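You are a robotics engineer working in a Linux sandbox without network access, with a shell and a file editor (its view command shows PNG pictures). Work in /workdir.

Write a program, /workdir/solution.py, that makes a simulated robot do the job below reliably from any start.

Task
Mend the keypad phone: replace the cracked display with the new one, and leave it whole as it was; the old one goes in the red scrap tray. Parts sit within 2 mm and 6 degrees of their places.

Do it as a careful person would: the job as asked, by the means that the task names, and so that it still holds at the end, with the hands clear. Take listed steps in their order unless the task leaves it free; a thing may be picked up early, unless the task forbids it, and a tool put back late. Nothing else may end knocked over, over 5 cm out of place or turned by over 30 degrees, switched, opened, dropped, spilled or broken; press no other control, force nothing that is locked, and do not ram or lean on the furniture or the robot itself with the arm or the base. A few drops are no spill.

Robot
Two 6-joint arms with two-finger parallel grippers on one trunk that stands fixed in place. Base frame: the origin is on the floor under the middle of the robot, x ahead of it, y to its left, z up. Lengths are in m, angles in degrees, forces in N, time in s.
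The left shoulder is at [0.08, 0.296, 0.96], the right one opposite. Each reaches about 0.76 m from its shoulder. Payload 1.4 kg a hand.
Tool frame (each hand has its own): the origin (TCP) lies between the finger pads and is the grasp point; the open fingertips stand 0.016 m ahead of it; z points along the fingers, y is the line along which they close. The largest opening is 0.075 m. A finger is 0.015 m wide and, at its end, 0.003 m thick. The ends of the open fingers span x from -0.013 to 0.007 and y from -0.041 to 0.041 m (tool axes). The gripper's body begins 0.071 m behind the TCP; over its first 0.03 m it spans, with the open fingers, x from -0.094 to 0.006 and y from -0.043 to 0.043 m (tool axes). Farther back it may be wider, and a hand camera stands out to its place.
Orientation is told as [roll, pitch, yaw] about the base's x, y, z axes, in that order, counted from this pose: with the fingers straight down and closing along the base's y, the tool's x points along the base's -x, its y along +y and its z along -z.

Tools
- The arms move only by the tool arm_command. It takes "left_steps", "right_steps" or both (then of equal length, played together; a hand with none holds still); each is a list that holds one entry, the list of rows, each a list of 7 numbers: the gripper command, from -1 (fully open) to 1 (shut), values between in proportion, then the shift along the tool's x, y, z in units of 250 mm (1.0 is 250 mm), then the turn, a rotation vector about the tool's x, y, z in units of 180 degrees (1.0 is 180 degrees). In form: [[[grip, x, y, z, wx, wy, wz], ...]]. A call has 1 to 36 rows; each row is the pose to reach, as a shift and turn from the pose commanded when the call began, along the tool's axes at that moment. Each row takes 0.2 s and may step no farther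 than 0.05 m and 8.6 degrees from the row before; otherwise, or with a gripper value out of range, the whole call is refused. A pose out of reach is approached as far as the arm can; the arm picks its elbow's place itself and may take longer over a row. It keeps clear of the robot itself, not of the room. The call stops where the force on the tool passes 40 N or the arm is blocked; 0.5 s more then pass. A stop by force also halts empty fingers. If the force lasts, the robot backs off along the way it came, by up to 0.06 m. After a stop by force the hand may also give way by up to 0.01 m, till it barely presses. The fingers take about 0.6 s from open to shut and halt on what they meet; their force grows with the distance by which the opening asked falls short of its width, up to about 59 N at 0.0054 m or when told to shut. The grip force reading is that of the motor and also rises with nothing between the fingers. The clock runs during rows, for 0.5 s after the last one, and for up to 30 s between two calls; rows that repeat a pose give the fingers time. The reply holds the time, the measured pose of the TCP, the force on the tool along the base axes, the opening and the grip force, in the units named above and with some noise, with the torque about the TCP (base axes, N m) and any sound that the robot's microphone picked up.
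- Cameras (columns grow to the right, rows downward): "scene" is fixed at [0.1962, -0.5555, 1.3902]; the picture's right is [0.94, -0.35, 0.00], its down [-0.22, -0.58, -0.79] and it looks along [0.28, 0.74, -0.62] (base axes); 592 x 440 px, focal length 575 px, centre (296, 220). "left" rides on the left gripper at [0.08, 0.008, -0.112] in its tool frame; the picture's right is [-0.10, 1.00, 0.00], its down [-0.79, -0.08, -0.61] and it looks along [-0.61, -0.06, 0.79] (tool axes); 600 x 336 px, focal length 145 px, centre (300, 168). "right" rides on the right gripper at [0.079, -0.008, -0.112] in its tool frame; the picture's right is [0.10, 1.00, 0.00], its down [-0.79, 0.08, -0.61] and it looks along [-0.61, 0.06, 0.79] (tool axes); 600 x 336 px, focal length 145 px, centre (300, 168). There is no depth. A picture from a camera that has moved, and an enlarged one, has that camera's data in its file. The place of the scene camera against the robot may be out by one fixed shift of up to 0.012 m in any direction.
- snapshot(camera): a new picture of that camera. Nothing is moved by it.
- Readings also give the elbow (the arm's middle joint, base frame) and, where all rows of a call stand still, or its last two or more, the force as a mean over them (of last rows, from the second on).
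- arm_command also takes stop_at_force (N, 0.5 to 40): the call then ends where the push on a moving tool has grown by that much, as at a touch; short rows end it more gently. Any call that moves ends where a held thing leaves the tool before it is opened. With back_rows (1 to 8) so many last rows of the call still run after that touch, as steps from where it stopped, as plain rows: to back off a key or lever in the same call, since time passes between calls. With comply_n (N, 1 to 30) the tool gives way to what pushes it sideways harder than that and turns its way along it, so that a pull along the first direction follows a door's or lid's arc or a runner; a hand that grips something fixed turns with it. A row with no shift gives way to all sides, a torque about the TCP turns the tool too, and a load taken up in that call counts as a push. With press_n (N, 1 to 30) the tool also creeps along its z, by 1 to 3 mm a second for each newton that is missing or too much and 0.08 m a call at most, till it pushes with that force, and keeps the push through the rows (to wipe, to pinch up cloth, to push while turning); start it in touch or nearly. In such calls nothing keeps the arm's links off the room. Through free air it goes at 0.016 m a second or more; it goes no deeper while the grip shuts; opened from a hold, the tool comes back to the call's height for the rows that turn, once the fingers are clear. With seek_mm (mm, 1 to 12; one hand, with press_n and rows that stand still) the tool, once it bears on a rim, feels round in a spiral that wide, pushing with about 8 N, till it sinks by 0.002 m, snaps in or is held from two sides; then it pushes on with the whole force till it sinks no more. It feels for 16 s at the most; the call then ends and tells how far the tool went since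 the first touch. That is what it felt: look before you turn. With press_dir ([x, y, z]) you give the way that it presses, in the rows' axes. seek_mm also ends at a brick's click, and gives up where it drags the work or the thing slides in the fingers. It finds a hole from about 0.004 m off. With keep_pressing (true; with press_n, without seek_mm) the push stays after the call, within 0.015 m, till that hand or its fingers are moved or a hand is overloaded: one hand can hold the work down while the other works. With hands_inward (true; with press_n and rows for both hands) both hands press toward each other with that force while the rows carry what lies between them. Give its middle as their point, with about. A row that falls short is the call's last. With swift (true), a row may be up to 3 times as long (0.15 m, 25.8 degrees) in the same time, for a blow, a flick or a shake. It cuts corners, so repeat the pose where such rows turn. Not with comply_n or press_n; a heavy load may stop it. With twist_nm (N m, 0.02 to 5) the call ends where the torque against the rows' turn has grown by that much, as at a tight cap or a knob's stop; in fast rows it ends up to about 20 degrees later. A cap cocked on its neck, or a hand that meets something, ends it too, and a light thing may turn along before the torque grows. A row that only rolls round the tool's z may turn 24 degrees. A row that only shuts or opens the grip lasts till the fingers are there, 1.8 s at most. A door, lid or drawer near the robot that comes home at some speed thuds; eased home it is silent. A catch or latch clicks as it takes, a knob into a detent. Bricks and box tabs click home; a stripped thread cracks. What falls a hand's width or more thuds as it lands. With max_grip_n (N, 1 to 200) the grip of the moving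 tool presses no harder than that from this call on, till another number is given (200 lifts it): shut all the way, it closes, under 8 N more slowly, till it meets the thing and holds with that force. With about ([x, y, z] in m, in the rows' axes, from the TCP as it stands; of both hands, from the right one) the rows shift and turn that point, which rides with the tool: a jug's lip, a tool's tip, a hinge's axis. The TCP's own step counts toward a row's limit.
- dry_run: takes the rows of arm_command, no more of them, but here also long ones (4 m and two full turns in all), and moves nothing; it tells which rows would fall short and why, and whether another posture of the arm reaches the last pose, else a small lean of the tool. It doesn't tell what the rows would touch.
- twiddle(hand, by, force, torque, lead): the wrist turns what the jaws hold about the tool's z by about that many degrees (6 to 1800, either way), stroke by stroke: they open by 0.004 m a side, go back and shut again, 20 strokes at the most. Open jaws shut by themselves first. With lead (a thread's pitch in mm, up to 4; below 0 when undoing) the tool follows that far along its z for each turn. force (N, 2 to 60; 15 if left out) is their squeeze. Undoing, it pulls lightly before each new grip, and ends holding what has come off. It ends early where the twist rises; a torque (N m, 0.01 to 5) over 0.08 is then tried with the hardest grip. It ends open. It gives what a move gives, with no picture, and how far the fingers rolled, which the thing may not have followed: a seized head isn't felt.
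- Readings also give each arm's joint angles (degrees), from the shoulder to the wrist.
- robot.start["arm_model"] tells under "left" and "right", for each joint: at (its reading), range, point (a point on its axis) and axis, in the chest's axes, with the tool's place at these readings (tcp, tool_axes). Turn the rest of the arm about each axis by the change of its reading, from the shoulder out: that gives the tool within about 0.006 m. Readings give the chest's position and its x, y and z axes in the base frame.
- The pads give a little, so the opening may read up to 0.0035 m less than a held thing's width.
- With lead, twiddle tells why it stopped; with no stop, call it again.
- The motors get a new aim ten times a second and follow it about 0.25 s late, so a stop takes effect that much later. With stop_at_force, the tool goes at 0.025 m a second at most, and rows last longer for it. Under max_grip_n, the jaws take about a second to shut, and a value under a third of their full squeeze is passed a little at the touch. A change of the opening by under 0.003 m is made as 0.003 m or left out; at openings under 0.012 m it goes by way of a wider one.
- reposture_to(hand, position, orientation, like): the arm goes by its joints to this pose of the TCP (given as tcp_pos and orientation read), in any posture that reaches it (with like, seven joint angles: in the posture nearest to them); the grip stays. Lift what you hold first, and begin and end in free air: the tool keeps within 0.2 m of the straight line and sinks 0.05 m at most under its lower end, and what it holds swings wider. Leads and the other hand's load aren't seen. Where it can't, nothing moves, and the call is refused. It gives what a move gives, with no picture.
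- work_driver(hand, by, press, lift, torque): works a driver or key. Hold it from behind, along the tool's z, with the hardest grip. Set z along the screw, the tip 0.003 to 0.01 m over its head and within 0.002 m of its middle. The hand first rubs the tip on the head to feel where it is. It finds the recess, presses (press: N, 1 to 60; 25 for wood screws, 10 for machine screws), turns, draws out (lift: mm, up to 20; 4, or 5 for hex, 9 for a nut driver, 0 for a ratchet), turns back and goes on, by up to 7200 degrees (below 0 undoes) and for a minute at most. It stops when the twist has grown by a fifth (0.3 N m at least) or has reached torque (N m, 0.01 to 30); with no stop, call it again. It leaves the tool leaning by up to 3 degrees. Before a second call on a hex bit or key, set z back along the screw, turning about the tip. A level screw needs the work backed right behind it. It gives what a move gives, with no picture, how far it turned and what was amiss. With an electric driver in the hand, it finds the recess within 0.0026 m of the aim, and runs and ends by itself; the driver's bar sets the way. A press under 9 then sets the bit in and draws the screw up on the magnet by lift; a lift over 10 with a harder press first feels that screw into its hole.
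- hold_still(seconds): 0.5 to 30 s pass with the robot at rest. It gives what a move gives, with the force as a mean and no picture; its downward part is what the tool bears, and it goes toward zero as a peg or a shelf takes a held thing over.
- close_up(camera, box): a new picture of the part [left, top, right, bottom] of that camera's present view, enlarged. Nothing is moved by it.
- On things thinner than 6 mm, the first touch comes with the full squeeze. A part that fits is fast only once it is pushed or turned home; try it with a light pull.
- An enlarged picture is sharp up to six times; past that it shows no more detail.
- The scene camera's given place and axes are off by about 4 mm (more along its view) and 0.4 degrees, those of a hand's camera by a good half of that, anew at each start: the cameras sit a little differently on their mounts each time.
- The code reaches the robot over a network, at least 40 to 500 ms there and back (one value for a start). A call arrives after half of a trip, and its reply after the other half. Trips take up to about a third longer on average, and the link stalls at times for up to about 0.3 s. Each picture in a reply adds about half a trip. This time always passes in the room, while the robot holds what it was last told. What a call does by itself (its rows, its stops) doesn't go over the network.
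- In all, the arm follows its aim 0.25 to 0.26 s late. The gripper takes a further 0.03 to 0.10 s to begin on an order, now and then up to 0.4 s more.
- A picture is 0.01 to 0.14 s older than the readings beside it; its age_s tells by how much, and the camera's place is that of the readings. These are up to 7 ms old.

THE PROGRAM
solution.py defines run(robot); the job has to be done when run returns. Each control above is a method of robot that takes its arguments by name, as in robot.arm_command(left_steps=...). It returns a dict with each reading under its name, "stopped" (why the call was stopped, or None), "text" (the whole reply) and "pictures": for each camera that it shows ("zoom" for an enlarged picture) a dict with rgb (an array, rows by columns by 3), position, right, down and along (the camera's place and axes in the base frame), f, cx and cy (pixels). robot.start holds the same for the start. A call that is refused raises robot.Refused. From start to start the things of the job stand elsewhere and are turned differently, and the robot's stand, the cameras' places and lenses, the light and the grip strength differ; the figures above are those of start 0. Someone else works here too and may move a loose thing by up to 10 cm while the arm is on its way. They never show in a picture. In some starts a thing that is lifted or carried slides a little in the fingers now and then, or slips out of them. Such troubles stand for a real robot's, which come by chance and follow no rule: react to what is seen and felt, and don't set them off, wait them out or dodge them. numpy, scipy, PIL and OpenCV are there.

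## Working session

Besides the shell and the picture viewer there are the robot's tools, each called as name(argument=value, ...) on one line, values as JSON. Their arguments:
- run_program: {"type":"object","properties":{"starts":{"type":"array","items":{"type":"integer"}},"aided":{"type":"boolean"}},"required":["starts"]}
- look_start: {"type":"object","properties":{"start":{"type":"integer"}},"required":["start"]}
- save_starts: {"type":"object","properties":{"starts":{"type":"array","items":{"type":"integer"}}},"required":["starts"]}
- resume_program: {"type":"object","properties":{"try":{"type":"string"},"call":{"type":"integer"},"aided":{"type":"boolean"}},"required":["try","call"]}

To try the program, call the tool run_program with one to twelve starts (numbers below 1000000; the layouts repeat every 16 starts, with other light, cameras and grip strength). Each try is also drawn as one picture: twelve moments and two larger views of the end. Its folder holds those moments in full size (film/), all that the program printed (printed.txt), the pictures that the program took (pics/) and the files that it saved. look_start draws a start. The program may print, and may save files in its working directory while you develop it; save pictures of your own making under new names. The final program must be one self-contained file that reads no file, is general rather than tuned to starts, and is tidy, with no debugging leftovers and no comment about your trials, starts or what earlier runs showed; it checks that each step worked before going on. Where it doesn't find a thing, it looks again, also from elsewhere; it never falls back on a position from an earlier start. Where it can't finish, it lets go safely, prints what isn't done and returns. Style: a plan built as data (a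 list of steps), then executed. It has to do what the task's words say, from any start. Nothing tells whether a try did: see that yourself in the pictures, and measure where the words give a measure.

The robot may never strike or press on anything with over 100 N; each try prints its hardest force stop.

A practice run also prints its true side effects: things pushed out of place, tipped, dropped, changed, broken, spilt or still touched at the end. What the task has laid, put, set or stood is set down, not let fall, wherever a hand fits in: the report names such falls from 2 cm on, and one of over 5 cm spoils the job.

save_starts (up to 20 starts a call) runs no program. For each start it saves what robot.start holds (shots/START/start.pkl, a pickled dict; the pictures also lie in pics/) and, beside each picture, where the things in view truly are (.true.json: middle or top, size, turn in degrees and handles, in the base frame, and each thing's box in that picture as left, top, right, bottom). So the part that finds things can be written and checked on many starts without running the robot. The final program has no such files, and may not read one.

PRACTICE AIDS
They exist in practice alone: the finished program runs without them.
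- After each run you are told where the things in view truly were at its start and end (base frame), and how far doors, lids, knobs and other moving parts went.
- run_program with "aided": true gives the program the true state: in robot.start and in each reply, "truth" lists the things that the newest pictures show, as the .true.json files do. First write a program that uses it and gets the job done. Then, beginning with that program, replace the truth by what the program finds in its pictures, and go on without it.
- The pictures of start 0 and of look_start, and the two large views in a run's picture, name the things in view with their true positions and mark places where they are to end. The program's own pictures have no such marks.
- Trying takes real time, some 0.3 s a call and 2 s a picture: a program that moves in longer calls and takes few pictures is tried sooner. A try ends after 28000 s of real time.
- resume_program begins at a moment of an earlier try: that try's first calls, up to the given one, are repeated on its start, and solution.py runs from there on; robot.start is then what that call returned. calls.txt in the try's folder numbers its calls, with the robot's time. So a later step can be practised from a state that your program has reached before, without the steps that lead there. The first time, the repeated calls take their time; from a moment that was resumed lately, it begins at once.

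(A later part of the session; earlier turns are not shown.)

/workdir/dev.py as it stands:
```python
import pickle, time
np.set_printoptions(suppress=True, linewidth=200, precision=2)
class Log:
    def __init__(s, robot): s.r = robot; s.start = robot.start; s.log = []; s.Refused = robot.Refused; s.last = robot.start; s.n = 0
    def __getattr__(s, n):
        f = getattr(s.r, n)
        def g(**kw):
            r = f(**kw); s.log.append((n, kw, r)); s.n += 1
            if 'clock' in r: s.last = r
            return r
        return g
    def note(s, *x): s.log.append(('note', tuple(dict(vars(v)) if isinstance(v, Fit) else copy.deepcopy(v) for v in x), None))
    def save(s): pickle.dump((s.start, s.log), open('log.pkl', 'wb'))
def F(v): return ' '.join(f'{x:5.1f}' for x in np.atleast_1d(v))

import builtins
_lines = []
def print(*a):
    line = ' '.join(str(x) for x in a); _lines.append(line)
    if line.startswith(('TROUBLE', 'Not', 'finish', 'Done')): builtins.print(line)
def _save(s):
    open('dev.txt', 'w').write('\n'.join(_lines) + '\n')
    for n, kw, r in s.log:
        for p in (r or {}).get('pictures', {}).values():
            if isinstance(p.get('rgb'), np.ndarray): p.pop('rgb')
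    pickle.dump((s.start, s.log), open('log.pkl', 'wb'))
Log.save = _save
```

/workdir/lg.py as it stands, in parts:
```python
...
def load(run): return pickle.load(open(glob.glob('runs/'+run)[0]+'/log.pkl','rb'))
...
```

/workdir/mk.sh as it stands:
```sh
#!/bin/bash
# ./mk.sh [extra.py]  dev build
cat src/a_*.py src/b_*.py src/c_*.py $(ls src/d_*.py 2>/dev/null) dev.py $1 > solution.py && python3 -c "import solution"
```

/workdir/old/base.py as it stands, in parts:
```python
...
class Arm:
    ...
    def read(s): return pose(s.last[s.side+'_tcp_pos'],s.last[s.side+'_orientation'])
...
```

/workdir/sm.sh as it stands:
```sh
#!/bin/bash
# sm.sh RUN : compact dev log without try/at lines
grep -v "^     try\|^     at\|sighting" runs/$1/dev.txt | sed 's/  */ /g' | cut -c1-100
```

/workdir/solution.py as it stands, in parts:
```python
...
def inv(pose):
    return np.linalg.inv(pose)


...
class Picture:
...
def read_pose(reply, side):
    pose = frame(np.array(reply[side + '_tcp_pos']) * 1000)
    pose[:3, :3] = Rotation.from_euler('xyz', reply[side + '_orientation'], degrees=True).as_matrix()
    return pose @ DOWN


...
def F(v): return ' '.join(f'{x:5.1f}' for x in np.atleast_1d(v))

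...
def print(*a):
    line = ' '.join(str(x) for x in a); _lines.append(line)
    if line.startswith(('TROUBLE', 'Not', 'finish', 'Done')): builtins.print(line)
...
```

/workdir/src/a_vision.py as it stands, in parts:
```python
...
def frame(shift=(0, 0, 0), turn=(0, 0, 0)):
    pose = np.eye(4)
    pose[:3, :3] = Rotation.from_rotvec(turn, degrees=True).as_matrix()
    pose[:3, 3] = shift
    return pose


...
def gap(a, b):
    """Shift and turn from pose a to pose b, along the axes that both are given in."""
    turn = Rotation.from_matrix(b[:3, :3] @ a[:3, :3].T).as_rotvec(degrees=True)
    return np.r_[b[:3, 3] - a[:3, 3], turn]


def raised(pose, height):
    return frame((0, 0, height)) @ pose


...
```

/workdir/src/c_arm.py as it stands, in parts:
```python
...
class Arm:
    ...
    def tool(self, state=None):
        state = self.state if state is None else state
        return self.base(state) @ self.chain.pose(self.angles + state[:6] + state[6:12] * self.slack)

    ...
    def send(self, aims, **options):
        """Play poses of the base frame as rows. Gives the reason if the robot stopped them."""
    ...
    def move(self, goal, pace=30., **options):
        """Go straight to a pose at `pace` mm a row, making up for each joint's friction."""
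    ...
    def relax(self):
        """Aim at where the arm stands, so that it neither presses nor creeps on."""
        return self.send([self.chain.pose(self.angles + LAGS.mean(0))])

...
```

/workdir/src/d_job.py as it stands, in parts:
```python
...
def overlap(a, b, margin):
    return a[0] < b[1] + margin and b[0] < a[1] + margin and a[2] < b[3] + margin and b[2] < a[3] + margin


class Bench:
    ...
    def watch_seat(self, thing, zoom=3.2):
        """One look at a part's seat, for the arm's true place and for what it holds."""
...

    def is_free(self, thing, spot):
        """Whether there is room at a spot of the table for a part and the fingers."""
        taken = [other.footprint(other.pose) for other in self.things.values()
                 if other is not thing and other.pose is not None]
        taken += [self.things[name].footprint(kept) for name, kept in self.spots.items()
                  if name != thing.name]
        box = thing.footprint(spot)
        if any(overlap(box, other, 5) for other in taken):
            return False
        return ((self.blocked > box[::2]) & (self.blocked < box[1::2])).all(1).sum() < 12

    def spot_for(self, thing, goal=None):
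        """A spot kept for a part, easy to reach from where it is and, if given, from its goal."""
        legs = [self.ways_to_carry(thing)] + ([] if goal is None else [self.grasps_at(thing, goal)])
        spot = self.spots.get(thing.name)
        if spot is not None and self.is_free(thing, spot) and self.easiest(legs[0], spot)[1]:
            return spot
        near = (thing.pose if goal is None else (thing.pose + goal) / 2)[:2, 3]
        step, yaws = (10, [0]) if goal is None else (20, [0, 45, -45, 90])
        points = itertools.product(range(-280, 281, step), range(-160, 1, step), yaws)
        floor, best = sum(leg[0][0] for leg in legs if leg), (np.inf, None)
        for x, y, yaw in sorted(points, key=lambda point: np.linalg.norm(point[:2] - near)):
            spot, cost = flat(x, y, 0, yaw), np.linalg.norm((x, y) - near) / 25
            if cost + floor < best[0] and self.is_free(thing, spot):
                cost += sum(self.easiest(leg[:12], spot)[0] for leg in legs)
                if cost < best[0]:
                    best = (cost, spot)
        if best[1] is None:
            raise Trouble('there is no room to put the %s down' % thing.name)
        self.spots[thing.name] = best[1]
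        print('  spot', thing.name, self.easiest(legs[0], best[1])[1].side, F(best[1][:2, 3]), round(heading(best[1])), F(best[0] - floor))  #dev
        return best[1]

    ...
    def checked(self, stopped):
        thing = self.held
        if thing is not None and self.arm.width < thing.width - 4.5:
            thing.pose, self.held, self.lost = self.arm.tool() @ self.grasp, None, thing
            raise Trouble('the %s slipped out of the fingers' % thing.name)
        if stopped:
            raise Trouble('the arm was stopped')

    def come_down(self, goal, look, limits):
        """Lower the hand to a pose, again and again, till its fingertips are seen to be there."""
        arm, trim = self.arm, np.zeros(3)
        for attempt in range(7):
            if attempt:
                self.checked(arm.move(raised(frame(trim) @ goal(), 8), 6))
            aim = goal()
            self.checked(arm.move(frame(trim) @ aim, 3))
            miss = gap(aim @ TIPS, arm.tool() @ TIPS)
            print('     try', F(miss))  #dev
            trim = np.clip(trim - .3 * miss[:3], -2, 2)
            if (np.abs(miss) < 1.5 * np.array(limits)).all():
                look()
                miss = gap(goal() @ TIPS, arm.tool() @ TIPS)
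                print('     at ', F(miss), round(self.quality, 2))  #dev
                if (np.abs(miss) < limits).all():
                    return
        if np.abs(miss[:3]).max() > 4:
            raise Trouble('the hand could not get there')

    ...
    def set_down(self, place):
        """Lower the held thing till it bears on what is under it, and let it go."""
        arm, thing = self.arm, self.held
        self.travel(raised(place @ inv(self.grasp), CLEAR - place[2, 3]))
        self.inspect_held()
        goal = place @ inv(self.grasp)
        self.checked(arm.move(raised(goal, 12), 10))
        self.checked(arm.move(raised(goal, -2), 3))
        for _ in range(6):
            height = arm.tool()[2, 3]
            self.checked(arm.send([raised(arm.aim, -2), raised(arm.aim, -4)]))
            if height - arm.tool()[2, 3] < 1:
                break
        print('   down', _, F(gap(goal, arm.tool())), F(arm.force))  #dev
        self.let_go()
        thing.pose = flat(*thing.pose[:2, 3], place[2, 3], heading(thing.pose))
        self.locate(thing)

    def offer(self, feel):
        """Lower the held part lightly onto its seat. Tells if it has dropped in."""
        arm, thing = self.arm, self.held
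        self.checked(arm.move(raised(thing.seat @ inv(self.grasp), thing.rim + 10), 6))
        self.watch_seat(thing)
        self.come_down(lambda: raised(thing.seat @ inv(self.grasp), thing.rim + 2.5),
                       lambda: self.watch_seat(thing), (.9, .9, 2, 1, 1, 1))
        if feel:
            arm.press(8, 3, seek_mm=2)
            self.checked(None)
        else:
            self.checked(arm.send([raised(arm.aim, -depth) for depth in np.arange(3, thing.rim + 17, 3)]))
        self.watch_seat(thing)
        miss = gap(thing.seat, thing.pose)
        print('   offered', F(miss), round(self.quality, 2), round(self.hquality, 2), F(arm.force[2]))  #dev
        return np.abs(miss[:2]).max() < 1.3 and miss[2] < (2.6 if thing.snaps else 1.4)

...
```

```bash
cd /workdir && grep -A45 "take_off keypad" runs/030_start77/dev.txt | head -70; cat lg.py rp.py fits.py
```

```text
take_off keypad 108 173.2 40
  carry keypad right   0.0   0.0 180.0   0.0
     try  -1.3   0.8   1.5   0.1   0.1   0.1
     at   -1.1   0.9   1.6   0.0   0.1   0.1 0.82
     try  -0.0  -0.4   1.2   0.1   0.1  -0.0
     at   -0.0  -0.2   1.5   0.0   0.1  -0.0 0.81
     try  -0.7   1.3   1.4   0.4   0.3  -0.0
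     at   -0.6   1.1   1.1   0.3   0.3  -0.0 0.81
   grip  40.6   0.3   0.0  -2.3  -0.0   0.1  -0.1
TROUBLE 123 the fingers missed the keypad
take_off keypad 123 195.2 42
  carry keypad right   0.0   0.0 180.0   0.0
     try  -0.3  -0.3  -0.3  -0.2  -0.1   0.1
     at    0.1  -0.1  -0.3  -0.2  -0.1   0.1 0.8
   grip  40.3   0.6  -0.0  -3.5   0.1  -0.1   0.1
TROUBLE 133 the fingers missed the keypad
take_off keypad 133 208.8 43
  carry keypad right   0.0   0.0 180.0   0.0
     try   0.3  -0.7  -0.0  -0.3  -0.2   0.1
     at    0.2  -0.7   0.3  -0.3  -0.2   0.2 0.79
   grip  40.6   0.1  -0.1  -2.4   0.0  -0.1   0.2
TROUBLE 143 the fingers missed the keypad
Not done: take_off keypad; take_off retainer; scrap cracked display; put_on new display; put_on retainer; put_on keypad; put_on cover; put_on top guard; put_on bottom guard; finish
import pickle,sys,glob,numpy as np,cv2
from PIL import Image
np.set_printoptions(suppress=True,linewidth=200,precision=2)
def load(run): return pickle.load(open(glob.glob('runs/'+run)[0]+'/log.pkl','rb'))
class Lazy(dict):
    def __missing__(s,k): return np.array(Image.open(s['file']).convert('RGB'))
def notes(run,kind):
    st,log=load(run);out=[];last=None;k=0
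    files=iter(sorted(f for f in glob.glob(glob.glob('runs/'+run)[0]+'/pics/*.png') if '/000_' not in f))
    for n,kw,r in log:
        k+=n!='note'
        if n in('close_up','snapshot'): last=Lazy(list(r['pictures'].values())[0],file=next(files),truth=r.get('truth'))
        if n=='note' and kw[0]==kind: out.append((k,last,*kw[1:]))
    return out
def sheet(ims,f='m.png',cols=3,s=1):
    ims=[cv2.resize(i,None,fx=s,fy=s,interpolation=cv2.INTER_AREA if s<1 else cv2.INTER_CUBIC) for i in ims]
    while len(ims)%cols: ims.append(ims[0]*0)
    Image.fromarray(np.vstack([np.hstack(ims[i:i+cols]) for i in range(0,len(ims),cols)])).save(f)
if __name__=='__main__':
    st,log=load(sys.argv[1]);a,b=int(sys.argv[2]),int(sys.argv[3]);i=0
    for n,kw,r in log:
        if n=='note': continue
        i+=1
        if a<=i<=b and 'clock' in r:
            s='left' if 'left_steps' in kw or kw.get('hand')=='left' else 'right'
            print(i,n[:4],s[0],len(kw.get(s+'_steps',[[]])[0]),*[f'{k}={v}' for k,v in kw.items() if k.endswith(('_n','mm','force'))],'|',r[s+'_tcp_pos'],r[s+'_orientation'],r[s+'_force'],r[s+'_grip_width'],r.get('heard',''),(r['stopped'] or '')[:80])
"""replay(run, module, upto) -> Bench; feeds logged replies to the code, stops at call `upto` or at divergence"""
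import pickle,glob,importlib,sys,os,numpy as np
from PIL import Image
class End(BaseException): pass
class Rep:
    class Refused(Exception): pass
    def __init__(s,run,upto,strict=True):
        s.dir=glob.glob('/workdir/runs/'+run)[0];st,log=pickle.load(open(s.dir+'/log.pkl','rb'));s.start=st
        s.calls=[x for x in log if x[0]!='note'];s.i=0;s.upto=upto;s.strict=strict
        s.files=iter(sorted(f for f in glob.glob(s.dir+'/pics/*.png') if '/000_' not in f))
    def __getattr__(s,n):
        def f(**kw):
            if s.i>=min(s.upto,len(s.calls)): raise End()
            m,k,r=s.calls[s.i];s.i+=1
            if m!=n or (s.strict and n=='close_up' and np.abs(np.array(k['box'])-kw['box']).max()>2): print('diverged',s.i,m,n);raise End()
            if n in('close_up','snapshot'):
                r=dict(r);r['pictures']={a:dict(b,rgb=np.array(Image.open(next(s.files)).convert('RGB'))) for a,b in r['pictures'].items()}
            return r
        return f
def replay(run,M,upto=1e9,strict=True):
    box=[];init=M.Bench.__init__
    def grab(b,r): init(b,r);box.append(b)
    M.Bench.__init__=grab;M.Log.save=lambda s:None;M.Log.note=lambda s,*a:None
    try: M.run(Rep(run,upto,strict))
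    except End: pass
    M.Bench.__init__=init
    return box[0]
# python3 fits.py RUN pattern [from to] : overlay of logged fits
from solution import *
from lg import *
import re
def overlay(pic,fit,tag):
    P=Picture(pic);im=pic['rgb'].copy()
    if 'points' in fit:
        for p,g in zip(P.project(apply(fit['pose'],fit['points'])),fit['good']):
            cv2.circle(im,(int(round(p[0]*16)),int(round(p[1]*16))),14,(0,255,0) if g else (255,0,255),-1,cv2.LINE_AA,4)
    cv2.putText(im,tag+f" q{fit['quality']:.2f} n{fit['count']}",(4,16),0,.55,(0,0,0),3);cv2.putText(im,tag+f" q{fit['quality']:.2f} n{fit['count']}",(4,16),0,.55,(255,255,255),1)
    return im
if __name__=='__main__':
    a,b=(int(sys.argv[3]),int(sys.argv[4])) if len(sys.argv)>4 else (0,1e9)
    N=[n for n in notes(sys.argv[1],'fit') if re.search(sys.argv[2],n[2]) and a<=n[0]<=b]
    if len(N)>12: N=[N[int(i)] for i in np.linspace(0,len(N)-1,12)]
    sheet([overlay(n[1],n[3],f'{n[0]} {n[2]}') for n in N],'m.png',3 if len(N)>4 else 2,1 if len(N)>4 else 1.5)
```

```bash
cd /workdir && ls runs | tail -15; diff runs/029_start48/solution.py solution.py; ./sm.sh 030_start77 | head -70
```

```text
028_start37
028_start40
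028_start44
028_start45
029_start48
029_start52
029_start53
029_start60
029_start61
029_start65
029_start67
029_start75
030_start68
030_start76
030_start77
588c588
<         if solved and (angles > low + 2).all() and (angles < high - 2).all() and angles[2] > 36:
---
>         if solved and (angles > low + 2).all() and (angles < high - 2).all() and angles[2] > 26:
847c847
<     def watch_seat(self, thing):
---
>     def watch_seat(self, thing, zoom=3.2):
849c849
<         picture = self.arm.look(apply(thing.seat, thing.corners), (2.6, 3.2))
---
>         picture = self.arm.look(apply(thing.seat, 1.1 * thing.corners), (2.6, zoom))
859c859
<         picture, others = self.watch_seat(thing), self.scene(thing)
---
>         picture, others = self.watch_seat(thing, 4.5), self.scene(thing)
869a870,871
>             ray = thing.pose[:3, 3] - inv(arm.view())[:3, 3]
>             thing.pose[:3, 3] += ray / ray[2] * max(0, thing.seat[2, 3] - thing.pose[2, 3])
940a943
>             image = cv2.GaussianBlur(image, (0, 0), .8)
945c948
<                      & (rough < [.2, .1, .1]).all(2))
---
>                      & (rough < [.07, .035, .035]).all(2))
949c952
<         self.blocked = points[~bare][:, :2]
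---
>         self.blocked = points[cv2.dilate(bare.astype(np.uint8), np.ones((3, 3))) == 0][:, :2]
955c958
<         for tilt in sorted(range(-15, 36, 5), key=abs):
---
>         for tilt in sorted(range(-25, 36, 5), key=abs):
965c968,969
<         if (apply(tool, HAND) @ [0, 1, -.5]).max() > BEHIND:
---
>         hand = apply(tool, HAND)
>         if (hand @ [0, 1, -.5]).max() > BEHIND or hand[:, 2].min() < CLEAR:
967,970c971,977
<         postures = [arm.angles_for(raised(tool, height)) for height in (-8, 60)]
<         if any(angles is None or abs(angles[5]) > 110 or angles[2] < 42 for angles in postures):
<             return np.inf
<         return .4 * max(0, 62 - min(angles[2] for angles in postures))
---
>         elbows = []
>         for height in (CLEAR + 15 - (tool @ TIPS)[2, 3], -10):
>             angles = arm.angles_for(raised(tool, height))
>             if angles is None or abs(angles[5]) > 112 or angles[2] < 32:
>                 return np.inf
>             elbows.append(angles[2])
>         return np.interp(min(elbows), (32, 42, 62), (20, 8, 0))
1072d1078
<             arm.relax()
1075c1081
<             trim = np.clip(trim - .5 * miss[:3], -2, 2)
---
>             trim = np.clip(trim - .3 * miss[:3], -2, 2)
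1166a1173
>             self.checked(None)
1168,1169c1175
<             arm.press(20 if thing.snaps else 6, 3 + int(thing.rim / 6))
<         self.checked(None)
---
>             self.checked(arm.send([raised(arm.aim, -depth) for depth in np.arange(3, thing.rim + 17, 3)]))
1172c1178
<         print('   offered', F(miss), round(self.quality, 2), round(self.hquality, 2))  #dev
---
>         print('   offered', F(miss), round(self.quality, 2), round(self.hquality, 2), F(arm.force[2]))  #dev
1289a1296,1304
>     def give_up(self):
>         """Put down what is held and take the hand away, as far as that can be done."""
>         for action in (self.arm.settle, lambda: self.held and self.set_down(self.spot_for(self.held)),
>                        lambda: self.rest(self.arm)):
>             try:
>                 action()
>             except (Trouble, self.robot.Refused) as trouble:
>                 print('While giving up:', trouble)
> 
1318,1319c1333,1334
<         for action, *names in PLAN:
<             for attempt in range(5):
---
>         for number, (action, *names) in enumerate(PLAN):
>             for attempt in range(3):
1328a1344,1345
>                 bench.give_up()
>                 print('Not done:', '; '.join(' '.join(map(str, step[:2])) for step in PLAN[number:]))
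find_phone 0 0.0 0
take_bearings 4 4.5 2
 eye 83.7 9.1 -113.1 -28.5 -31.4 91.8 0.77
find board jig -170 -40 7 9.0 3
 found board -183.4 -43.9 0.0 0.0 0.0 -4.9 0.94
find new display board 0 0 11 13.0 4
 found new display -183.5 -44.4 13.0 0.0 0.0 -0.8 1.0
find tray jig 280 0 15 16.1 6
 found tray 310.6 24.8 0.0 0.0 0.0 0.4 1.0
make_room 19 22.0 21
 spot cover right 0.0 -90.0 0 3.6
 spot bottom guard right 120.0 0.0 0 2.7
 spot keypad right 100.0 -90.0 0 4.7
 spot top guard right -90.0 -100.0 0 4.3
 spot retainer right -150.0 -150.0 0 8.0
take_off top guard 28 47.4 26
 carry top guard right 7.9 -0.0 179.8 5.8
 eye 82.3 -8.1 -114.1 -30.5 -27.8 81.0 0.86
 grip 57.3 1.2 0.1 -4.0 -0.0 -0.2 -0.1
 pull -4.9 21 pop
 held 0.2 0.1 0.4 0.1 0.2 0.1 0.94
 held wide 0.0
 held not seen 0.0
 held 0.0 0.0 0.0 0.1 -0.2 0.0 0.94
 down 0 -1.2 -0.6 2.2 -0.1 -0.1 0.1 1.0 2.5 7.5
take_off bottom guard 56 93.4 32
 carry bottom guard right 0.0 0.0 0.0 0.0
 grip 57.3 -0.2 -0.1 -1.6 -0.0 0.2 0.2
 pull -7.5 26 pop
 held -0.1 -0.2 -0.1 0.0 0.5 -0.1 0.97
 held wide 0.0
 held not seen 0.0
 held 0.0 -0.0 -0.2 0.0 0.5 -0.0 0.94
 down 0 -0.6 1.5 -0.1 0.2 0.0 -0.1 -1.1 -1.3 6.4
take_off cover 81 131.3 36
 spot cover right 200.0 -90.0 0 8.8
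 carry cover right 0.0 0.0 180.0 0.3
 grip 51.2 0.6 0.1 -1.3 -0.0 -0.1 -0.1
 pull -1.5 16 pop
 held 0.3 -0.1 0.0 -0.0 -0.3 0.1 0.85
 held -0.1 -0.1 -0.1 -0.0 -0.2 0.1 0.84
 down 0 -0.3 -0.2 -0.9 -0.2 -0.2 0.2 -1.0 -1.1 6.3
take_off keypad 108 173.2 40
 carry keypad right 0.0 0.0 180.0 0.0
 grip 40.6 0.3 0.0 -2.3 -0.0 0.1 -0.1
TROUBLE 123 the fingers missed the keypad
take_off keypad 123 195.2 42
 carry keypad right 0.0 0.0 180.0 0.0
 grip 40.3 0.6 -0.0 -3.5 0.1 -0.1 0.1
TROUBLE 133 the fingers missed the keypad
take_off keypad 133 208.8 43
 carry keypad right 0.0 0.0 180.0 0.0
 grip 40.6 0.1 -0.1 -2.4 0.0 -0.1 0.2
TROUBLE 143 the fingers missed the keypad
Not done: take_off keypad; take_off retainer; scrap cracked display; put_on new display; put_on reta
```

```bash
cd /workdir && grep -h "grip " runs/029_*/dev.txt | head -70
```

```text
   grip  57.5   0.3   0.6   0.1  -0.0  -0.1  -0.3
   grip  57.3  -0.4  -0.3  -0.4  -0.3   0.2  -0.1
   grip  51.0   0.0  -0.6   0.5   0.3   0.0  -0.2
   grip  33.3  -0.6  -0.3  -0.4  -0.1   0.0  -0.1
   grip  38.7   0.7  -0.2  -0.7  -0.1  -0.1  -0.1
   grip  32.0   0.3   0.3   0.5   0.5  -0.3   0.0
   grip  32.0   0.1  -0.3  -0.1  -0.4  -0.5   0.0
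   grip  32.0  -0.8   1.5  -0.8  -0.0   0.0   0.1
   grip  32.0  -1.7   2.2   0.2   0.5   0.5   0.1
   grip  57.5   1.4   0.1   0.4   0.0  -0.4   0.1
   grip  57.2  -0.2   0.6   2.0   0.5   0.0   0.1
   grip  51.2   0.3  -0.1  -0.3   0.2   0.0   0.1
   grip  32.8  -0.1   0.9   1.0   0.2   0.2   0.1
   grip  51.0  -0.3   0.1  -1.1   0.1  -0.1   0.1
   grip  38.7   0.3   0.2   0.1   0.0  -0.1  -0.0
   grip  32.1  -0.3   1.2   0.4  -0.0  -0.3   0.0
   grip  32.1   0.3  -0.8  -1.1   0.1  -0.1   0.1
   grip  32.1  -0.4   1.5   0.9  -0.0   0.1   0.1
   grip  38.7   0.8   0.6   0.6  -0.1  -0.2   0.0
   grip  32.6  -1.2  -0.2  -0.6   0.2  -0.3  -0.1
   grip  57.4  -0.9  -0.1   0.0  -0.2   0.2  -0.0
   grip  57.4  -0.0   0.2   0.1  -0.3   0.2  -0.2
   grip  51.2   1.7   0.1   0.2   0.1  -0.6   0.2
   grip  32.7  -0.5   1.1   0.5  -0.0   0.2  -0.1
   grip  38.4   0.8  -0.3  -1.1  -0.1  -0.5   0.2
   grip  31.9   0.0   0.7   0.7   0.4   0.2  -0.0
   grip  32.1   0.7   1.3   0.6   0.1  -0.3   0.1
   grip  57.4   0.4   0.1   0.2   0.0   0.0   0.0
   grip  57.4   0.3   0.2   0.6  -0.1   0.4  -0.0
   grip  51.3  -0.5   0.7   1.0   0.0  -0.0  -0.1
   grip  32.8  -0.1   0.7   1.0   0.2   0.1   0.0
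   grip  38.5  -0.5   0.7   0.5   0.0  -0.1   0.2
   grip  35.2   0.6  -0.7  -1.8   0.1   0.0   0.1
   grip  32.1  -1.0   0.4  -0.6  -0.0   0.2   0.0
   grip  31.9   1.4   1.4   0.0   0.1  -0.2  -0.0
   grip  57.1   0.5   0.5  -0.2  -0.1  -0.0   0.2
   grip  57.5   0.1   0.3  -0.2  -0.1   0.2  -0.2
   grip  51.2  -0.0   0.2  -0.3  -0.2   0.2   0.1
   grip  32.8   0.8   0.6   0.7   0.0  -0.1   0.1
   grip  38.6  -0.3   0.6   0.9  -0.0   0.4   0.1
   grip  32.1   0.3   0.5   0.4   0.1  -0.0  -0.0
   grip  32.1  -1.7   0.1   0.2   0.0   0.4   0.1
   grip  32.1   0.4   0.6  -0.0   0.0  -0.0   0.0
   grip  35.3   0.6   0.7   0.4   0.1  -0.0  -0.1
   grip  35.3   0.2  -0.0   0.0  -0.3   0.3   0.1
   grip  35.3   0.2   0.5  -0.1  -0.2   0.1   0.0
   grip  35.3   1.0   0.6  -0.0   0.1  -0.0   0.1
   grip  57.5  -0.3   0.2   0.9  -0.1   0.1   0.1
   grip  57.5   0.9  -0.3  -0.7  -0.1  -0.1  -0.2
   grip  51.3   0.4   0.1   2.0  -0.0  -0.1   0.1
   grip  32.7   0.3   0.2   0.7  -0.1  -0.1   0.1
   grip  38.4   0.0   0.2   0.9   0.1   0.3   0.2
   grip  32.2   1.2  -0.5  -0.5  -0.1  -0.3  -0.0
   grip  32.2   0.5  -0.5   0.1  -0.3  -0.1   0.2
   grip  57.6  -1.3  -0.5   0.1  -0.5   0.2  -0.1
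   grip  57.6   0.7  -0.1  -0.5  -0.1  -0.3   0.1
   grip  51.1   1.0   0.2   1.2  -0.0  -0.2   0.2
   grip  32.7  -1.6  -0.1  -0.7  -0.0   0.1   0.3
   grip  38.8  -1.0  -0.3   0.4  -0.0  -0.0   0.1
   grip  32.1  -0.5  -0.3  -0.2  -0.4  -0.2   0.1
   grip  32.1  -0.8   0.6   0.4   0.2   0.3  -0.0
   grip  32.1  -0.8   0.8  -0.1   0.0  -0.4  -0.3
```

```bash
cd /workdir && cat > t15.py <<'E'
from solution import *
from builtins import print
from lg import *
st,log=load(sys.argv[1]);a,b=int(sys.argv[2]),int(sys.argv[3]);i=0
eye={s:inv(read_pose(st,s))@Picture(st['pictures'][s]).pose for s in('left','right')}
last={}
for n,kw,r in log:
    if n=='note':
        if kw[0]=='send' and a<=i<=b: print('      aim-angle before',F(kw[3]-kw[2]),' after',F(kw[5]-kw[4]),' moved',F(kw[4]-kw[2]))
        continue
    i+=1
    if n in('close_up','snapshot'):
        p=list(r['pictures'].values())[0];s=kw['camera']
        pos=np.array(p['position'])*1000
        if a<=i<=b: print(i,n,[k for k in r if k not in('pictures','text','stopped')][:3],F(pos-(last[s]@eye[s])[:3,3]),p.get('age_s'))
    else:
        for s in eye: last[s]=read_pose(r,s)
        s='left' if 'left_steps' in kw or kw.get('hand')=='left' else 'right'
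        if a<=i<=b: print(i,n,len(kw.get(s+'_steps',[[]])[0]),r['clock'],F(last[s][:3,3]),F(r[s+'_force']))
E
python3 t15.py 030_start77 108 135
```

```text
108 close_up ['2.47 times; it has an f, cx and cy of its own']   1.0  -0.1  -0.2 0.035
109 arm_command 3 175.1 361.1 -263.6 801.6  -0.3   0.0  -3.6
      aim-angle before   0.1  -1.1  -0.4   0.5  -0.1   0.0  after  -0.0  -0.9  -0.5   0.5  -0.1  -0.1  moved   0.2  -3.5  -1.4   4.7  -0.0   0.1
110 arm_command 13 179.0 445.4 -92.3 833.2  -6.7  -5.8   0.4
      aim-angle before  -0.0  -0.9  -0.5   0.5  -0.1  -0.1  after   0.3   0.7  -0.4   0.2   0.4   0.3  moved  18.7  27.3 -54.0  27.5   0.2  18.8
111 close_up ['3.19 times; it has an f, cx and cy of its own']   0.8  -0.2   0.2 0.023
112 arm_command 5 181.1 446.9 -91.0 803.3   1.6  -0.1   1.4
      aim-angle before   0.3   0.7  -0.4   0.2   0.4   0.3  after   0.2   0.9   0.4  -0.5   0.4  -0.1  moved   0.0   2.1   3.2  -5.7  -0.0  -0.2
113 close_up ['3.19 times; it has an f, cx and cy of its own']   0.6  -0.2   0.1 0.04
114 arm_command 8 183.8 448.2 -89.6 790.2   0.4  -0.8   1.4
      aim-angle before   0.2   0.9   0.4  -0.5   0.4  -0.1  after   0.2   0.9   0.6  -0.6   0.4   0.3  moved   0.1   1.1   1.0  -2.5  -0.0   0.1
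115 close_up ['3.19 times; it has an f, cx and cy of its own']   0.3  -0.6   0.0 0.03
116 arm_command 3 185.6 447.8 -93.0 794.4   0.9   0.5  -1.5
      aim-angle before   0.2   0.9   0.6  -0.6   0.4   0.3  after  -0.1  -1.4   0.3   0.4   0.3   0.2  moved  -0.3  -0.5  -0.0   0.8   0.0   0.1
117 arm_command 4 187.0 448.1 -92.7 790.1  -1.0   0.3   0.2
      aim-angle before  -0.1  -1.4   0.3   0.4   0.3   0.2  after  -0.1   1.1   0.2  -0.6   0.3   0.1  moved   0.0   0.1   0.8  -1.2   0.0   0.1
118 close_up ['3.20 times; it has an f, cx and cy of its own']   0.6  -0.4   0.1 0.035
119 arm_command 3 188.8 447.4 -92.6 793.9   3.9   2.2  -1.7
      aim-angle before  -0.1   1.1   0.2  -0.6   0.3   0.1  after  -0.2  -1.1  -0.7   0.8   0.4  -0.3  moved   0.0  -0.3  -0.3   0.8  -0.0  -0.0
120 arm_command 4 190.2 449.5 -92.2 789.6   0.6   0.9   0.5
      aim-angle before  -0.2  -1.1  -0.7   0.8   0.4  -0.3  after  -0.2   1.2   0.2  -0.2   0.3  -0.3  moved  -0.1   0.3   0.4  -1.2   0.0  -0.0
121 close_up ['3.20 times; it has an f, cx and cy of its own']   0.5  -0.4   0.1 0.03
122 arm_command 7 193.6 448.5 -93.0 786.3  -0.8  -0.4   1.3
      aim-angle before  -0.2   1.2   0.2  -0.2   0.3  -0.3  after  -0.1   0.7   0.2  -0.2   0.4  -0.3  moved  -0.0   0.5  -0.0   0.0  -0.0   0.0
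123 arm_command 4 195.2 448.7 -93.1 785.6   0.4   1.0   1.4
      aim-angle before  -0.1   0.7   0.2  -0.2   0.4  -0.3  after  -0.1   0.7   0.1  -0.0   0.3  -0.3  moved  -0.0   0.0   0.1  -0.2   0.0  -0.0
124 reposture_to 0 196.1 448.0 -93.0 785.7  -3.0  -1.6  -0.1
125 arm_command 3 197.3 447.5 -94.1 801.7  -4.1  -1.9  -1.5
      aim-angle before  -0.0  -0.1  -0.1  -0.1   0.1  -0.0  after   0.1  -1.1  -0.8   0.7   0.2   0.1  moved  -0.1  -1.6  -0.9   2.6  -0.1  -0.1
126 arm_command 3 198.8 447.8 -91.8 832.3   0.5  -0.3  -1.2
      aim-angle before   0.1  -1.1  -0.8   0.7   0.2   0.1  after   0.4  -1.3  -0.5   0.6   0.4   0.2  moved   0.3  -2.0  -3.6   5.4   0.2   0.1
127 close_up ['3.19 times; it has an f, cx and cy of its own']   0.5  -0.3   1.1 0.031
128 arm_command 5 200.9 447.8 -91.0 803.4   1.1   0.4   1.8
      aim-angle before   0.4  -1.3  -0.5   0.6   0.4   0.2  after   0.2   0.8   0.5  -0.6   0.4  -0.1  moved   0.1   2.1   3.0  -5.1  -0.1  -0.3
129 close_up ['3.19 times; it has an f, cx and cy of its own']   0.6  -0.7   0.1 0.048
130 arm_command 8 203.8 447.0 -90.5 788.5   2.5   1.0   1.2
      aim-angle before   0.2   0.8   0.5  -0.6   0.4  -0.1  after   0.1   0.7   0.6  -0.7   0.3   0.3  moved   0.1   1.4   1.0  -2.2   0.1   0.2
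131 close_up ['3.20 times; it has an f, cx and cy of its own']   0.8  -0.6  -0.1 0.017
132 arm_command 7 207.2 447.4 -91.6 785.3  -2.1  -1.6   0.6
      aim-angle before   0.1   0.7   0.6  -0.7   0.3   0.3  after   0.2   0.6  -0.1   0.2   0.1   0.4  moved  -0.1   0.0   0.7  -0.9   0.2  -0.1
133 arm_command 4 208.8 447.5 -91.6 785.3  -1.7  -1.2  -0.1
      aim-angle before   0.2   0.6  -0.1   0.2   0.1   0.4  after   0.2   0.6  -0.1   0.2   0.1   0.4  moved   0.0   0.0  -0.0  -0.0   0.0   0.0
134 reposture_to 0 209.6 447.3 -91.9 786.2  -2.3  -0.1   0.4
135 arm_command 3 210.9 446.9 -92.6 803.0   1.6   1.1  -1.6
      aim-angle before   0.0  -0.0  -0.0  -0.3   0.0   0.0  after   0.1  -0.8  -1.1   0.9   0.0   0.0  moved  -0.0  -1.8  -0.6   2.3   0.0  -0.0
```

```bash
cd /workdir && sed -n '/take_off bottom guard/,/take_off cover/p' runs/030_start76/dev.txt; grep spot runs/030_start76/dev.txt; ls runs/030_start76; cat runs/030_start76/printed.txt | tail -5
```

```text
take_off bottom guard 53 96.4 41
  carry bottom guard left -31.3   0.0 177.3  17.2
     try  -0.8  -0.4   0.2   0.1   0.3  -0.1
     at   -0.5  -0.3   0.1   0.1   0.3  -0.1 0.94
   grip  57.1  -0.5  -0.0  -1.2   0.1   0.3   0.0
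   pull  -2.7 21 pop
   held  -0.3  -0.0  -1.0   0.0  -0.6   0.0 0.95
   held  -0.2  -0.0  -1.0  -0.1  -0.6  -0.2 0.93
   down 0   1.8   2.7   3.0   0.8  -0.4  -0.3  -3.3   1.3   2.8
take_off cover 78 127.3 44
  spot cracked display left 120.0 -100.0 90  23.1
  spot cover left   0.0 -90.0 0   3.6
  spot bottom guard left 120.0 -30.0 0   5.5
  spot keypad left -120.0 -20.0 0   5.9
  spot top guard left -90.0 -110.0 0   4.6
  spot retainer left -150.0 -100.0 0   6.4
  spot cover left  10.0 -90.0 0   3.6
calls.txt
dev.txt
film
film.png
log.pkl
pics
printed.txt
solution.py
TROUBLE 121 the fingers missed the keypad
TROUBLE 133 the fingers missed the keypad
TROUBLE 145 the fingers missed the keypad
Not done: take_off keypad; take_off retainer; scrap cracked display; put_on new display; put_on retainer; put_on keypad; put_on cover; put_on top guard; put_on bottom guard; finish
```

```bash
cd /workdir && python3 fits.py 030_start76 "guard" 53 80 && cat runs/030_start76/calls.txt | sed -n 66,80p | cut -c1-150
```

```text
66 114.6 s arm_command
67 114.7 s close_up
68 114.9 s close_up
69 116.5 s arm_command
70 117.9 s arm_command
71 118.0 s close_up
72 119.9 s arm_command
73 122.0 s arm_command
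74 122.9 s arm_command
75 123.7 s arm_command
76 125.3 s arm_command
77 127.3 s arm_command
78 127.3 s close_up
79 129.2 s arm_command
80 131.2 s arm_command
```

View /workdir/m.png

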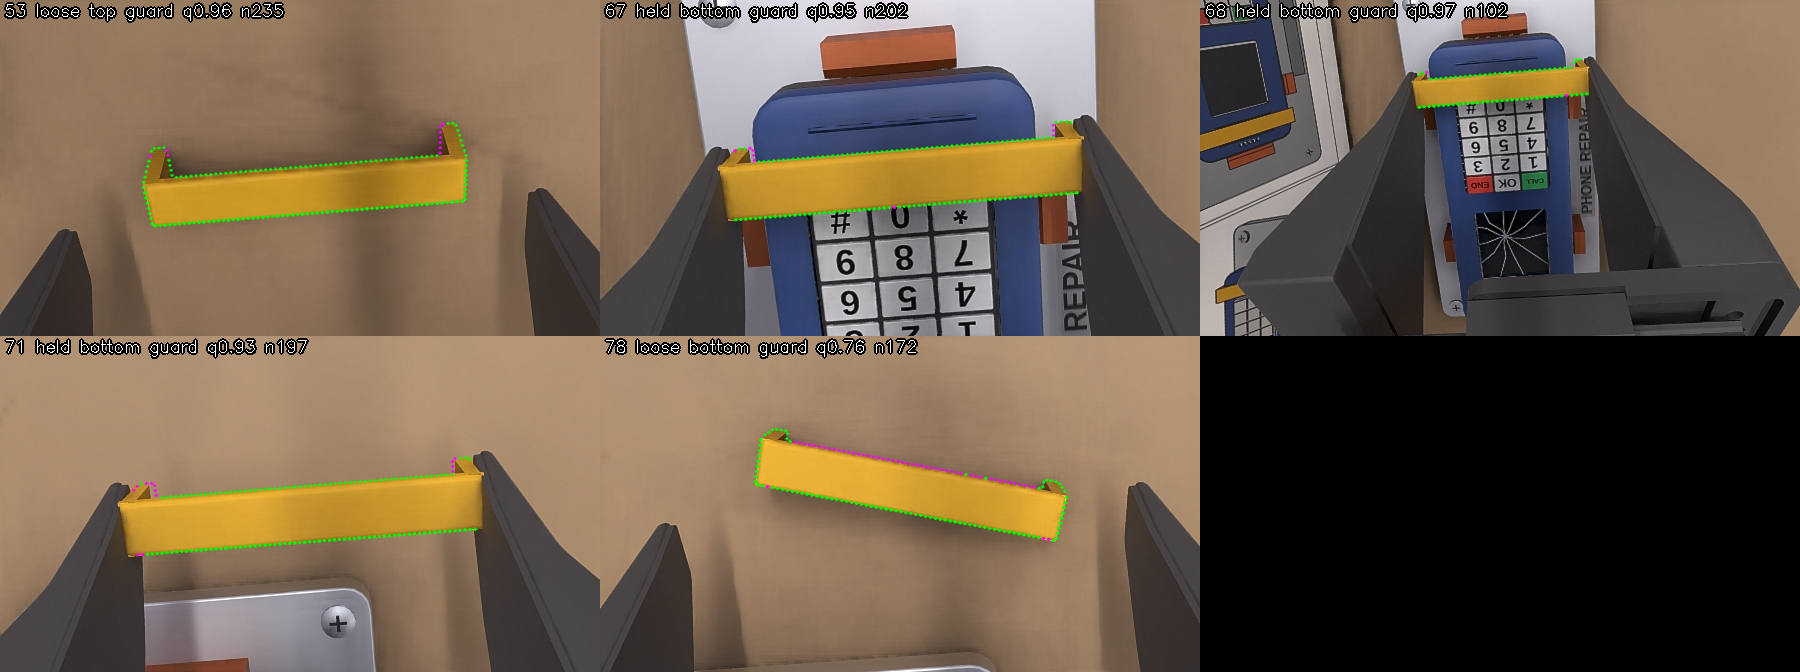

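```bash
cd /workdir && python3 - <<'E'
import re
p='src/d_job.py';s=open(p).read()
s=s.replace('''    def come_down(self, goal, look, limits):''','''    def come_down(self, goal, look, limits, stay=True):''')
s=s.replace('''            self.checked(arm.move(frame(trim) @ aim, 3))
            miss = gap(aim''','''            self.checked(arm.move(frame(trim) @ aim, 3))
            if stay:
                arm.relax()
            miss = gap(aim''')
s=s.replace('''lambda: self.watch_seat(thing), (.9, .9, 2, 1, 1, 1))''','''lambda: self.watch_seat(thing), (.9, .9, 2, 1, 1, 1), stay=False)''')
s=s.replace('''            self.checked(arm.send([raised(arm.aim, -2), raised(arm.aim, -4)]))
            if height - arm.tool()[2, 3] < 1:
                break''','''            self.checked(arm.send([raised(arm.aim, -depth) for depth in (2.5, 5, 7.5)]))
            if height - arm.tool()[2, 3] < 2.5:
                break''')
s=s.replace("def is_free(self, thing, spot):","def is_free(self, thing, spot, margin):")
s=s.replace("if any(overlap(box, other, 5) for other in taken):","if any(overlap(box, other, margin) for other in taken):")
s=s.replace("spot is not None and self.is_free(thing, spot) and","spot is not None and self.is_free(thing, spot, 0) and")
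s=s.replace("if cost + floor < best[0] and self.is_free(thing, spot):","if cost + floor < best[0] and self.is_free(thing, spot, 6):")
open(p,'w').write(s)
E
./mk.sh
```

```text
(no output)
```

run_program(starts=[80,81,83])

```text
start 80: the program ran to its end; ended at 651 s after 441 calls; force stops 0; side effects: none; picture: runs/031_start80/film.png
truly, at the start (base frame, m): new display middle [0.478, 0.289, 0.755], turned -99.0 degrees; keypad middle [0.5, 0.11, 0.775], turned -90.0 degrees; keypad phone body middle [0.5, 0.135, 0.766], turned -90.0 degrees; steel retainer middle [0.5, 0.155, 0.772], turned -90.0 degrees; blue front cover middle [0.5, 0.135, 0.774], turned -90.0 degrees; yellow guard middle [0.5, 0.188, 0.773], turned -90.0 degrees; yellow guard middle [0.5, 0.082, 0.773], turned -90.0 degrees; cracked display middle [0.5, 0.159, 0.771], turned -90.0 degrees; red scrap tray inside top [0.52, -0.165, 0.744], turned -90.0 degrees; display rest board middle [0.478, 0.289, 0.746], turned -103.0 degrees; red scrap tray middle [0.52, -0.165, 0.751], turned -90.0 degrees; phone repair leaflet middle [0.696, 0.065, 0.873], turned -90.0 degrees
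truly, at the end (base frame, m): new display middle [0.5, 0.159, 0.771], turned -90.0 degrees; keypad middle [0.5, 0.11, 0.775], turned -90.0 degrees; keypad phone body middle [0.5, 0.135, 0.766], turned -90.0 degrees; blue front cover middle [0.5, 0.135, 0.774], turned -90.0 degrees; yellow guard middle [0.5, 0.188, 0.773], turned -90.0 degrees; yellow guard middle [0.5, 0.082, 0.773], turned -90.0 degrees; cracked display middle [0.52, -0.165, 0.746], turned -90.0 degrees; red scrap tray inside top [0.52, -0.165, 0.744], turned -90.0 degrees; aluminium plunger middle [0.396, -0.491, 0.781], turned -90.0 degrees; aluminium plunger middle [0.396, -0.543, 0.781], turned -90.0 degrees; display rest board middle [0.478, 0.289, 0.746], turned -103.0 degrees; aluminium plunger middle [0.452, -0.543, 0.781], turned -90.0 degrees; green cartridge middle [0.508, -0.491, 0.789], turned -90.0 degrees; cartridge board middle [0.48, -0.515, 0.749], turned -90.0 degrees; blue cartridge middle [0.564, -0.491, 0.789], turned -90.0 degrees; red scrap tray middle [0.52, -0.165, 0.751], turned -90.0 degrees
TROUBLE 274 the retainer was not where it had been
finish 439 642.5 83

start 81: the program ran to its end; ended at 419 s after 314 calls; force stops 0; side effects: none; picture: runs/031_start81/film.png
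truly, at the start (base frame, m): new display middle [0.291, 0.144, 0.755], turned -80.0 degrees; keypad middle [0.4, 0.06, 0.775], turned -90.0 degrees; keypad phone body middle [0.4, 0.085, 0.766], turned -90.0 degrees; steel retainer middle [0.4, 0.104, 0.772], turned -90.0 degrees; blue front cover middle [0.4, 0.085, 0.774], turned -90.0 degrees; yellow guard middle [0.4, 0.138, 0.773], turned -90.0 degrees; yellow guard middle [0.4, 0.032, 0.773], turned -90.0 degrees; cracked display middle [0.4, 0.109, 0.771], turned -90.0 degrees; red scrap tray inside top [0.42, -0.215, 0.744], turned -90.0 degrees; red scrap tray middle [0.42, -0.215, 0.751], turned -90.0 degrees; display rest board middle [0.291, 0.144, 0.746], turned -84.0 degrees; phone repair leaflet middle [0.58, 0.083, 0.873], turned -94.0 degrees
truly, at the end (base frame, m): new display middle [0.4, 0.109, 0.771], turned -90.0 degrees; keypad middle [0.4, 0.204, 0.745], turned -90.0 degrees; keypad phone body middle [0.4, 0.085, 0.766], turned -90.0 degrees; steel retainer middle [0.4, 0.104, 0.772], turned -90.0 degrees; blue front cover middle [0.3, 0.015, 0.744], turned -90.0 degrees; yellow guard middle [0.399, 0.255, 0.747], turned -90.0 degrees; yellow guard middle [0.31, -0.083, 0.747], turned -90.0 degrees; cracked display middle [0.422, -0.217, 0.746], turned -90.0 degrees; red scrap tray inside top [0.42, -0.215, 0.744], turned -90.0 degrees; aluminium plunger middle [0.296, -0.541, 0.781], turned -90.0 degrees; aluminium plunger middle [0.352, -0.541, 0.781], turned -90.0 degrees; green cartridge middle [0.408, -0.541, 0.789], turned -90.0 degrees; display rest board middle [0.291, 0.144, 0.746], turned -84.0 degrees; aluminium plunger middle [0.296, -0.593, 0.781], turned -90.0 degrees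; red scrap tray middle [0.42, -0.215, 0.751], turned -90.0 degrees; aluminium plunger middle [0.352, -0.593, 0.781], turned -90.0 degrees
TROUBLE 278 the retainer did not go home
TROUBLE 287 the retainer was not where it had been
TROUBLE 312 the retainer was not found
Not done: put_on retainer; put_on keypad; put_on cover; put_on top guard; put_on bottom guard; finish

start 83: the program ran to its end; ended at 665 s after 468 calls; force stops 0; side effects: none; picture: runs/031_start83/film.png
truly, at the start (base frame, m): new display middle [0.274, 0.233, 0.755], turned -69.0 degrees; keypad middle [0.4, 0.01, 0.775], turned -90.0 degrees; keypad phone body middle [0.4, 0.035, 0.766], turned -90.0 degrees; blue front cover middle [0.4, 0.035, 0.774], turned -90.0 degrees; yellow guard middle [0.4, 0.088, 0.773], turned -90.0 degrees; yellow guard middle [0.4, -0.018, 0.773], turned -90.0 degrees; cracked display middle [0.4, 0.059, 0.771], turned -90.0 degrees; red scrap tray inside top [0.42, -0.265, 0.744], turned -90.0 degrees; display rest board middle [0.274, 0.233, 0.746], turned -73.0 degrees; phone repair leaflet middle [0.557, 0.075, 0.873], turned -89.0 degrees; red scrap tray middle [0.42, -0.265, 0.751], turned -90.0 degrees; light switch rocker middle [0.684, 0.3, 1.193], turned to 7.0 degrees (shut -7.0, open 7.0)
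truly, at the end (base frame, m): new display middle [0.4, 0.059, 0.771], turned -90.0 degrees; keypad middle [0.4, 0.01, 0.775], turned -90.0 degrees; keypad phone body middle [0.4, 0.035, 0.766], turned -90.0 degrees; blue front cover middle [0.4, 0.035, 0.774], turned -90.0 degrees; yellow guard middle [0.4, 0.088, 0.773], turned -90.0 degrees; yellow guard middle [0.4, -0.018, 0.773], turned -90.0 degrees; cracked display middle [0.42, -0.269, 0.746], turned -90.0 degrees; red scrap tray inside top [0.42, -0.265, 0.744], turned -90.0 degrees; display rest board middle [0.274, 0.233, 0.746], turned -73.0 degrees; red scrap tray middle [0.42, -0.265, 0.751], turned -90.0 degrees; aluminium plunger middle [0.296, -0.591, 0.781], turned -90.0 degrees; aluminium plunger middle [0.352, -0.591, 0.781], turned -90.0 degrees; green cartridge middle [0.408, -0.591, 0.789], turned -90.0 degrees; aluminium plunger middle [0.296, -0.643, 0.781], turned -90.0 degrees; blue cartridge middle [0.464, -0.591, 0.789], turned -90.0 degrees; aluminium plunger middle [0.352, -0.643, 0.781], turned -90.0 degrees
truly, parts that move: light switch rocker turns from -7 (shut) to 7 (open) degrees: 7 at the start, 7 to 7 on the way, 7 at the end
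TROUBLE 131 the fingers missed the keypad
TROUBLE 148 the fingers missed the keypad
TROUBLE 229 the fingers missed the cracked display
finish 466 658.7 79
```

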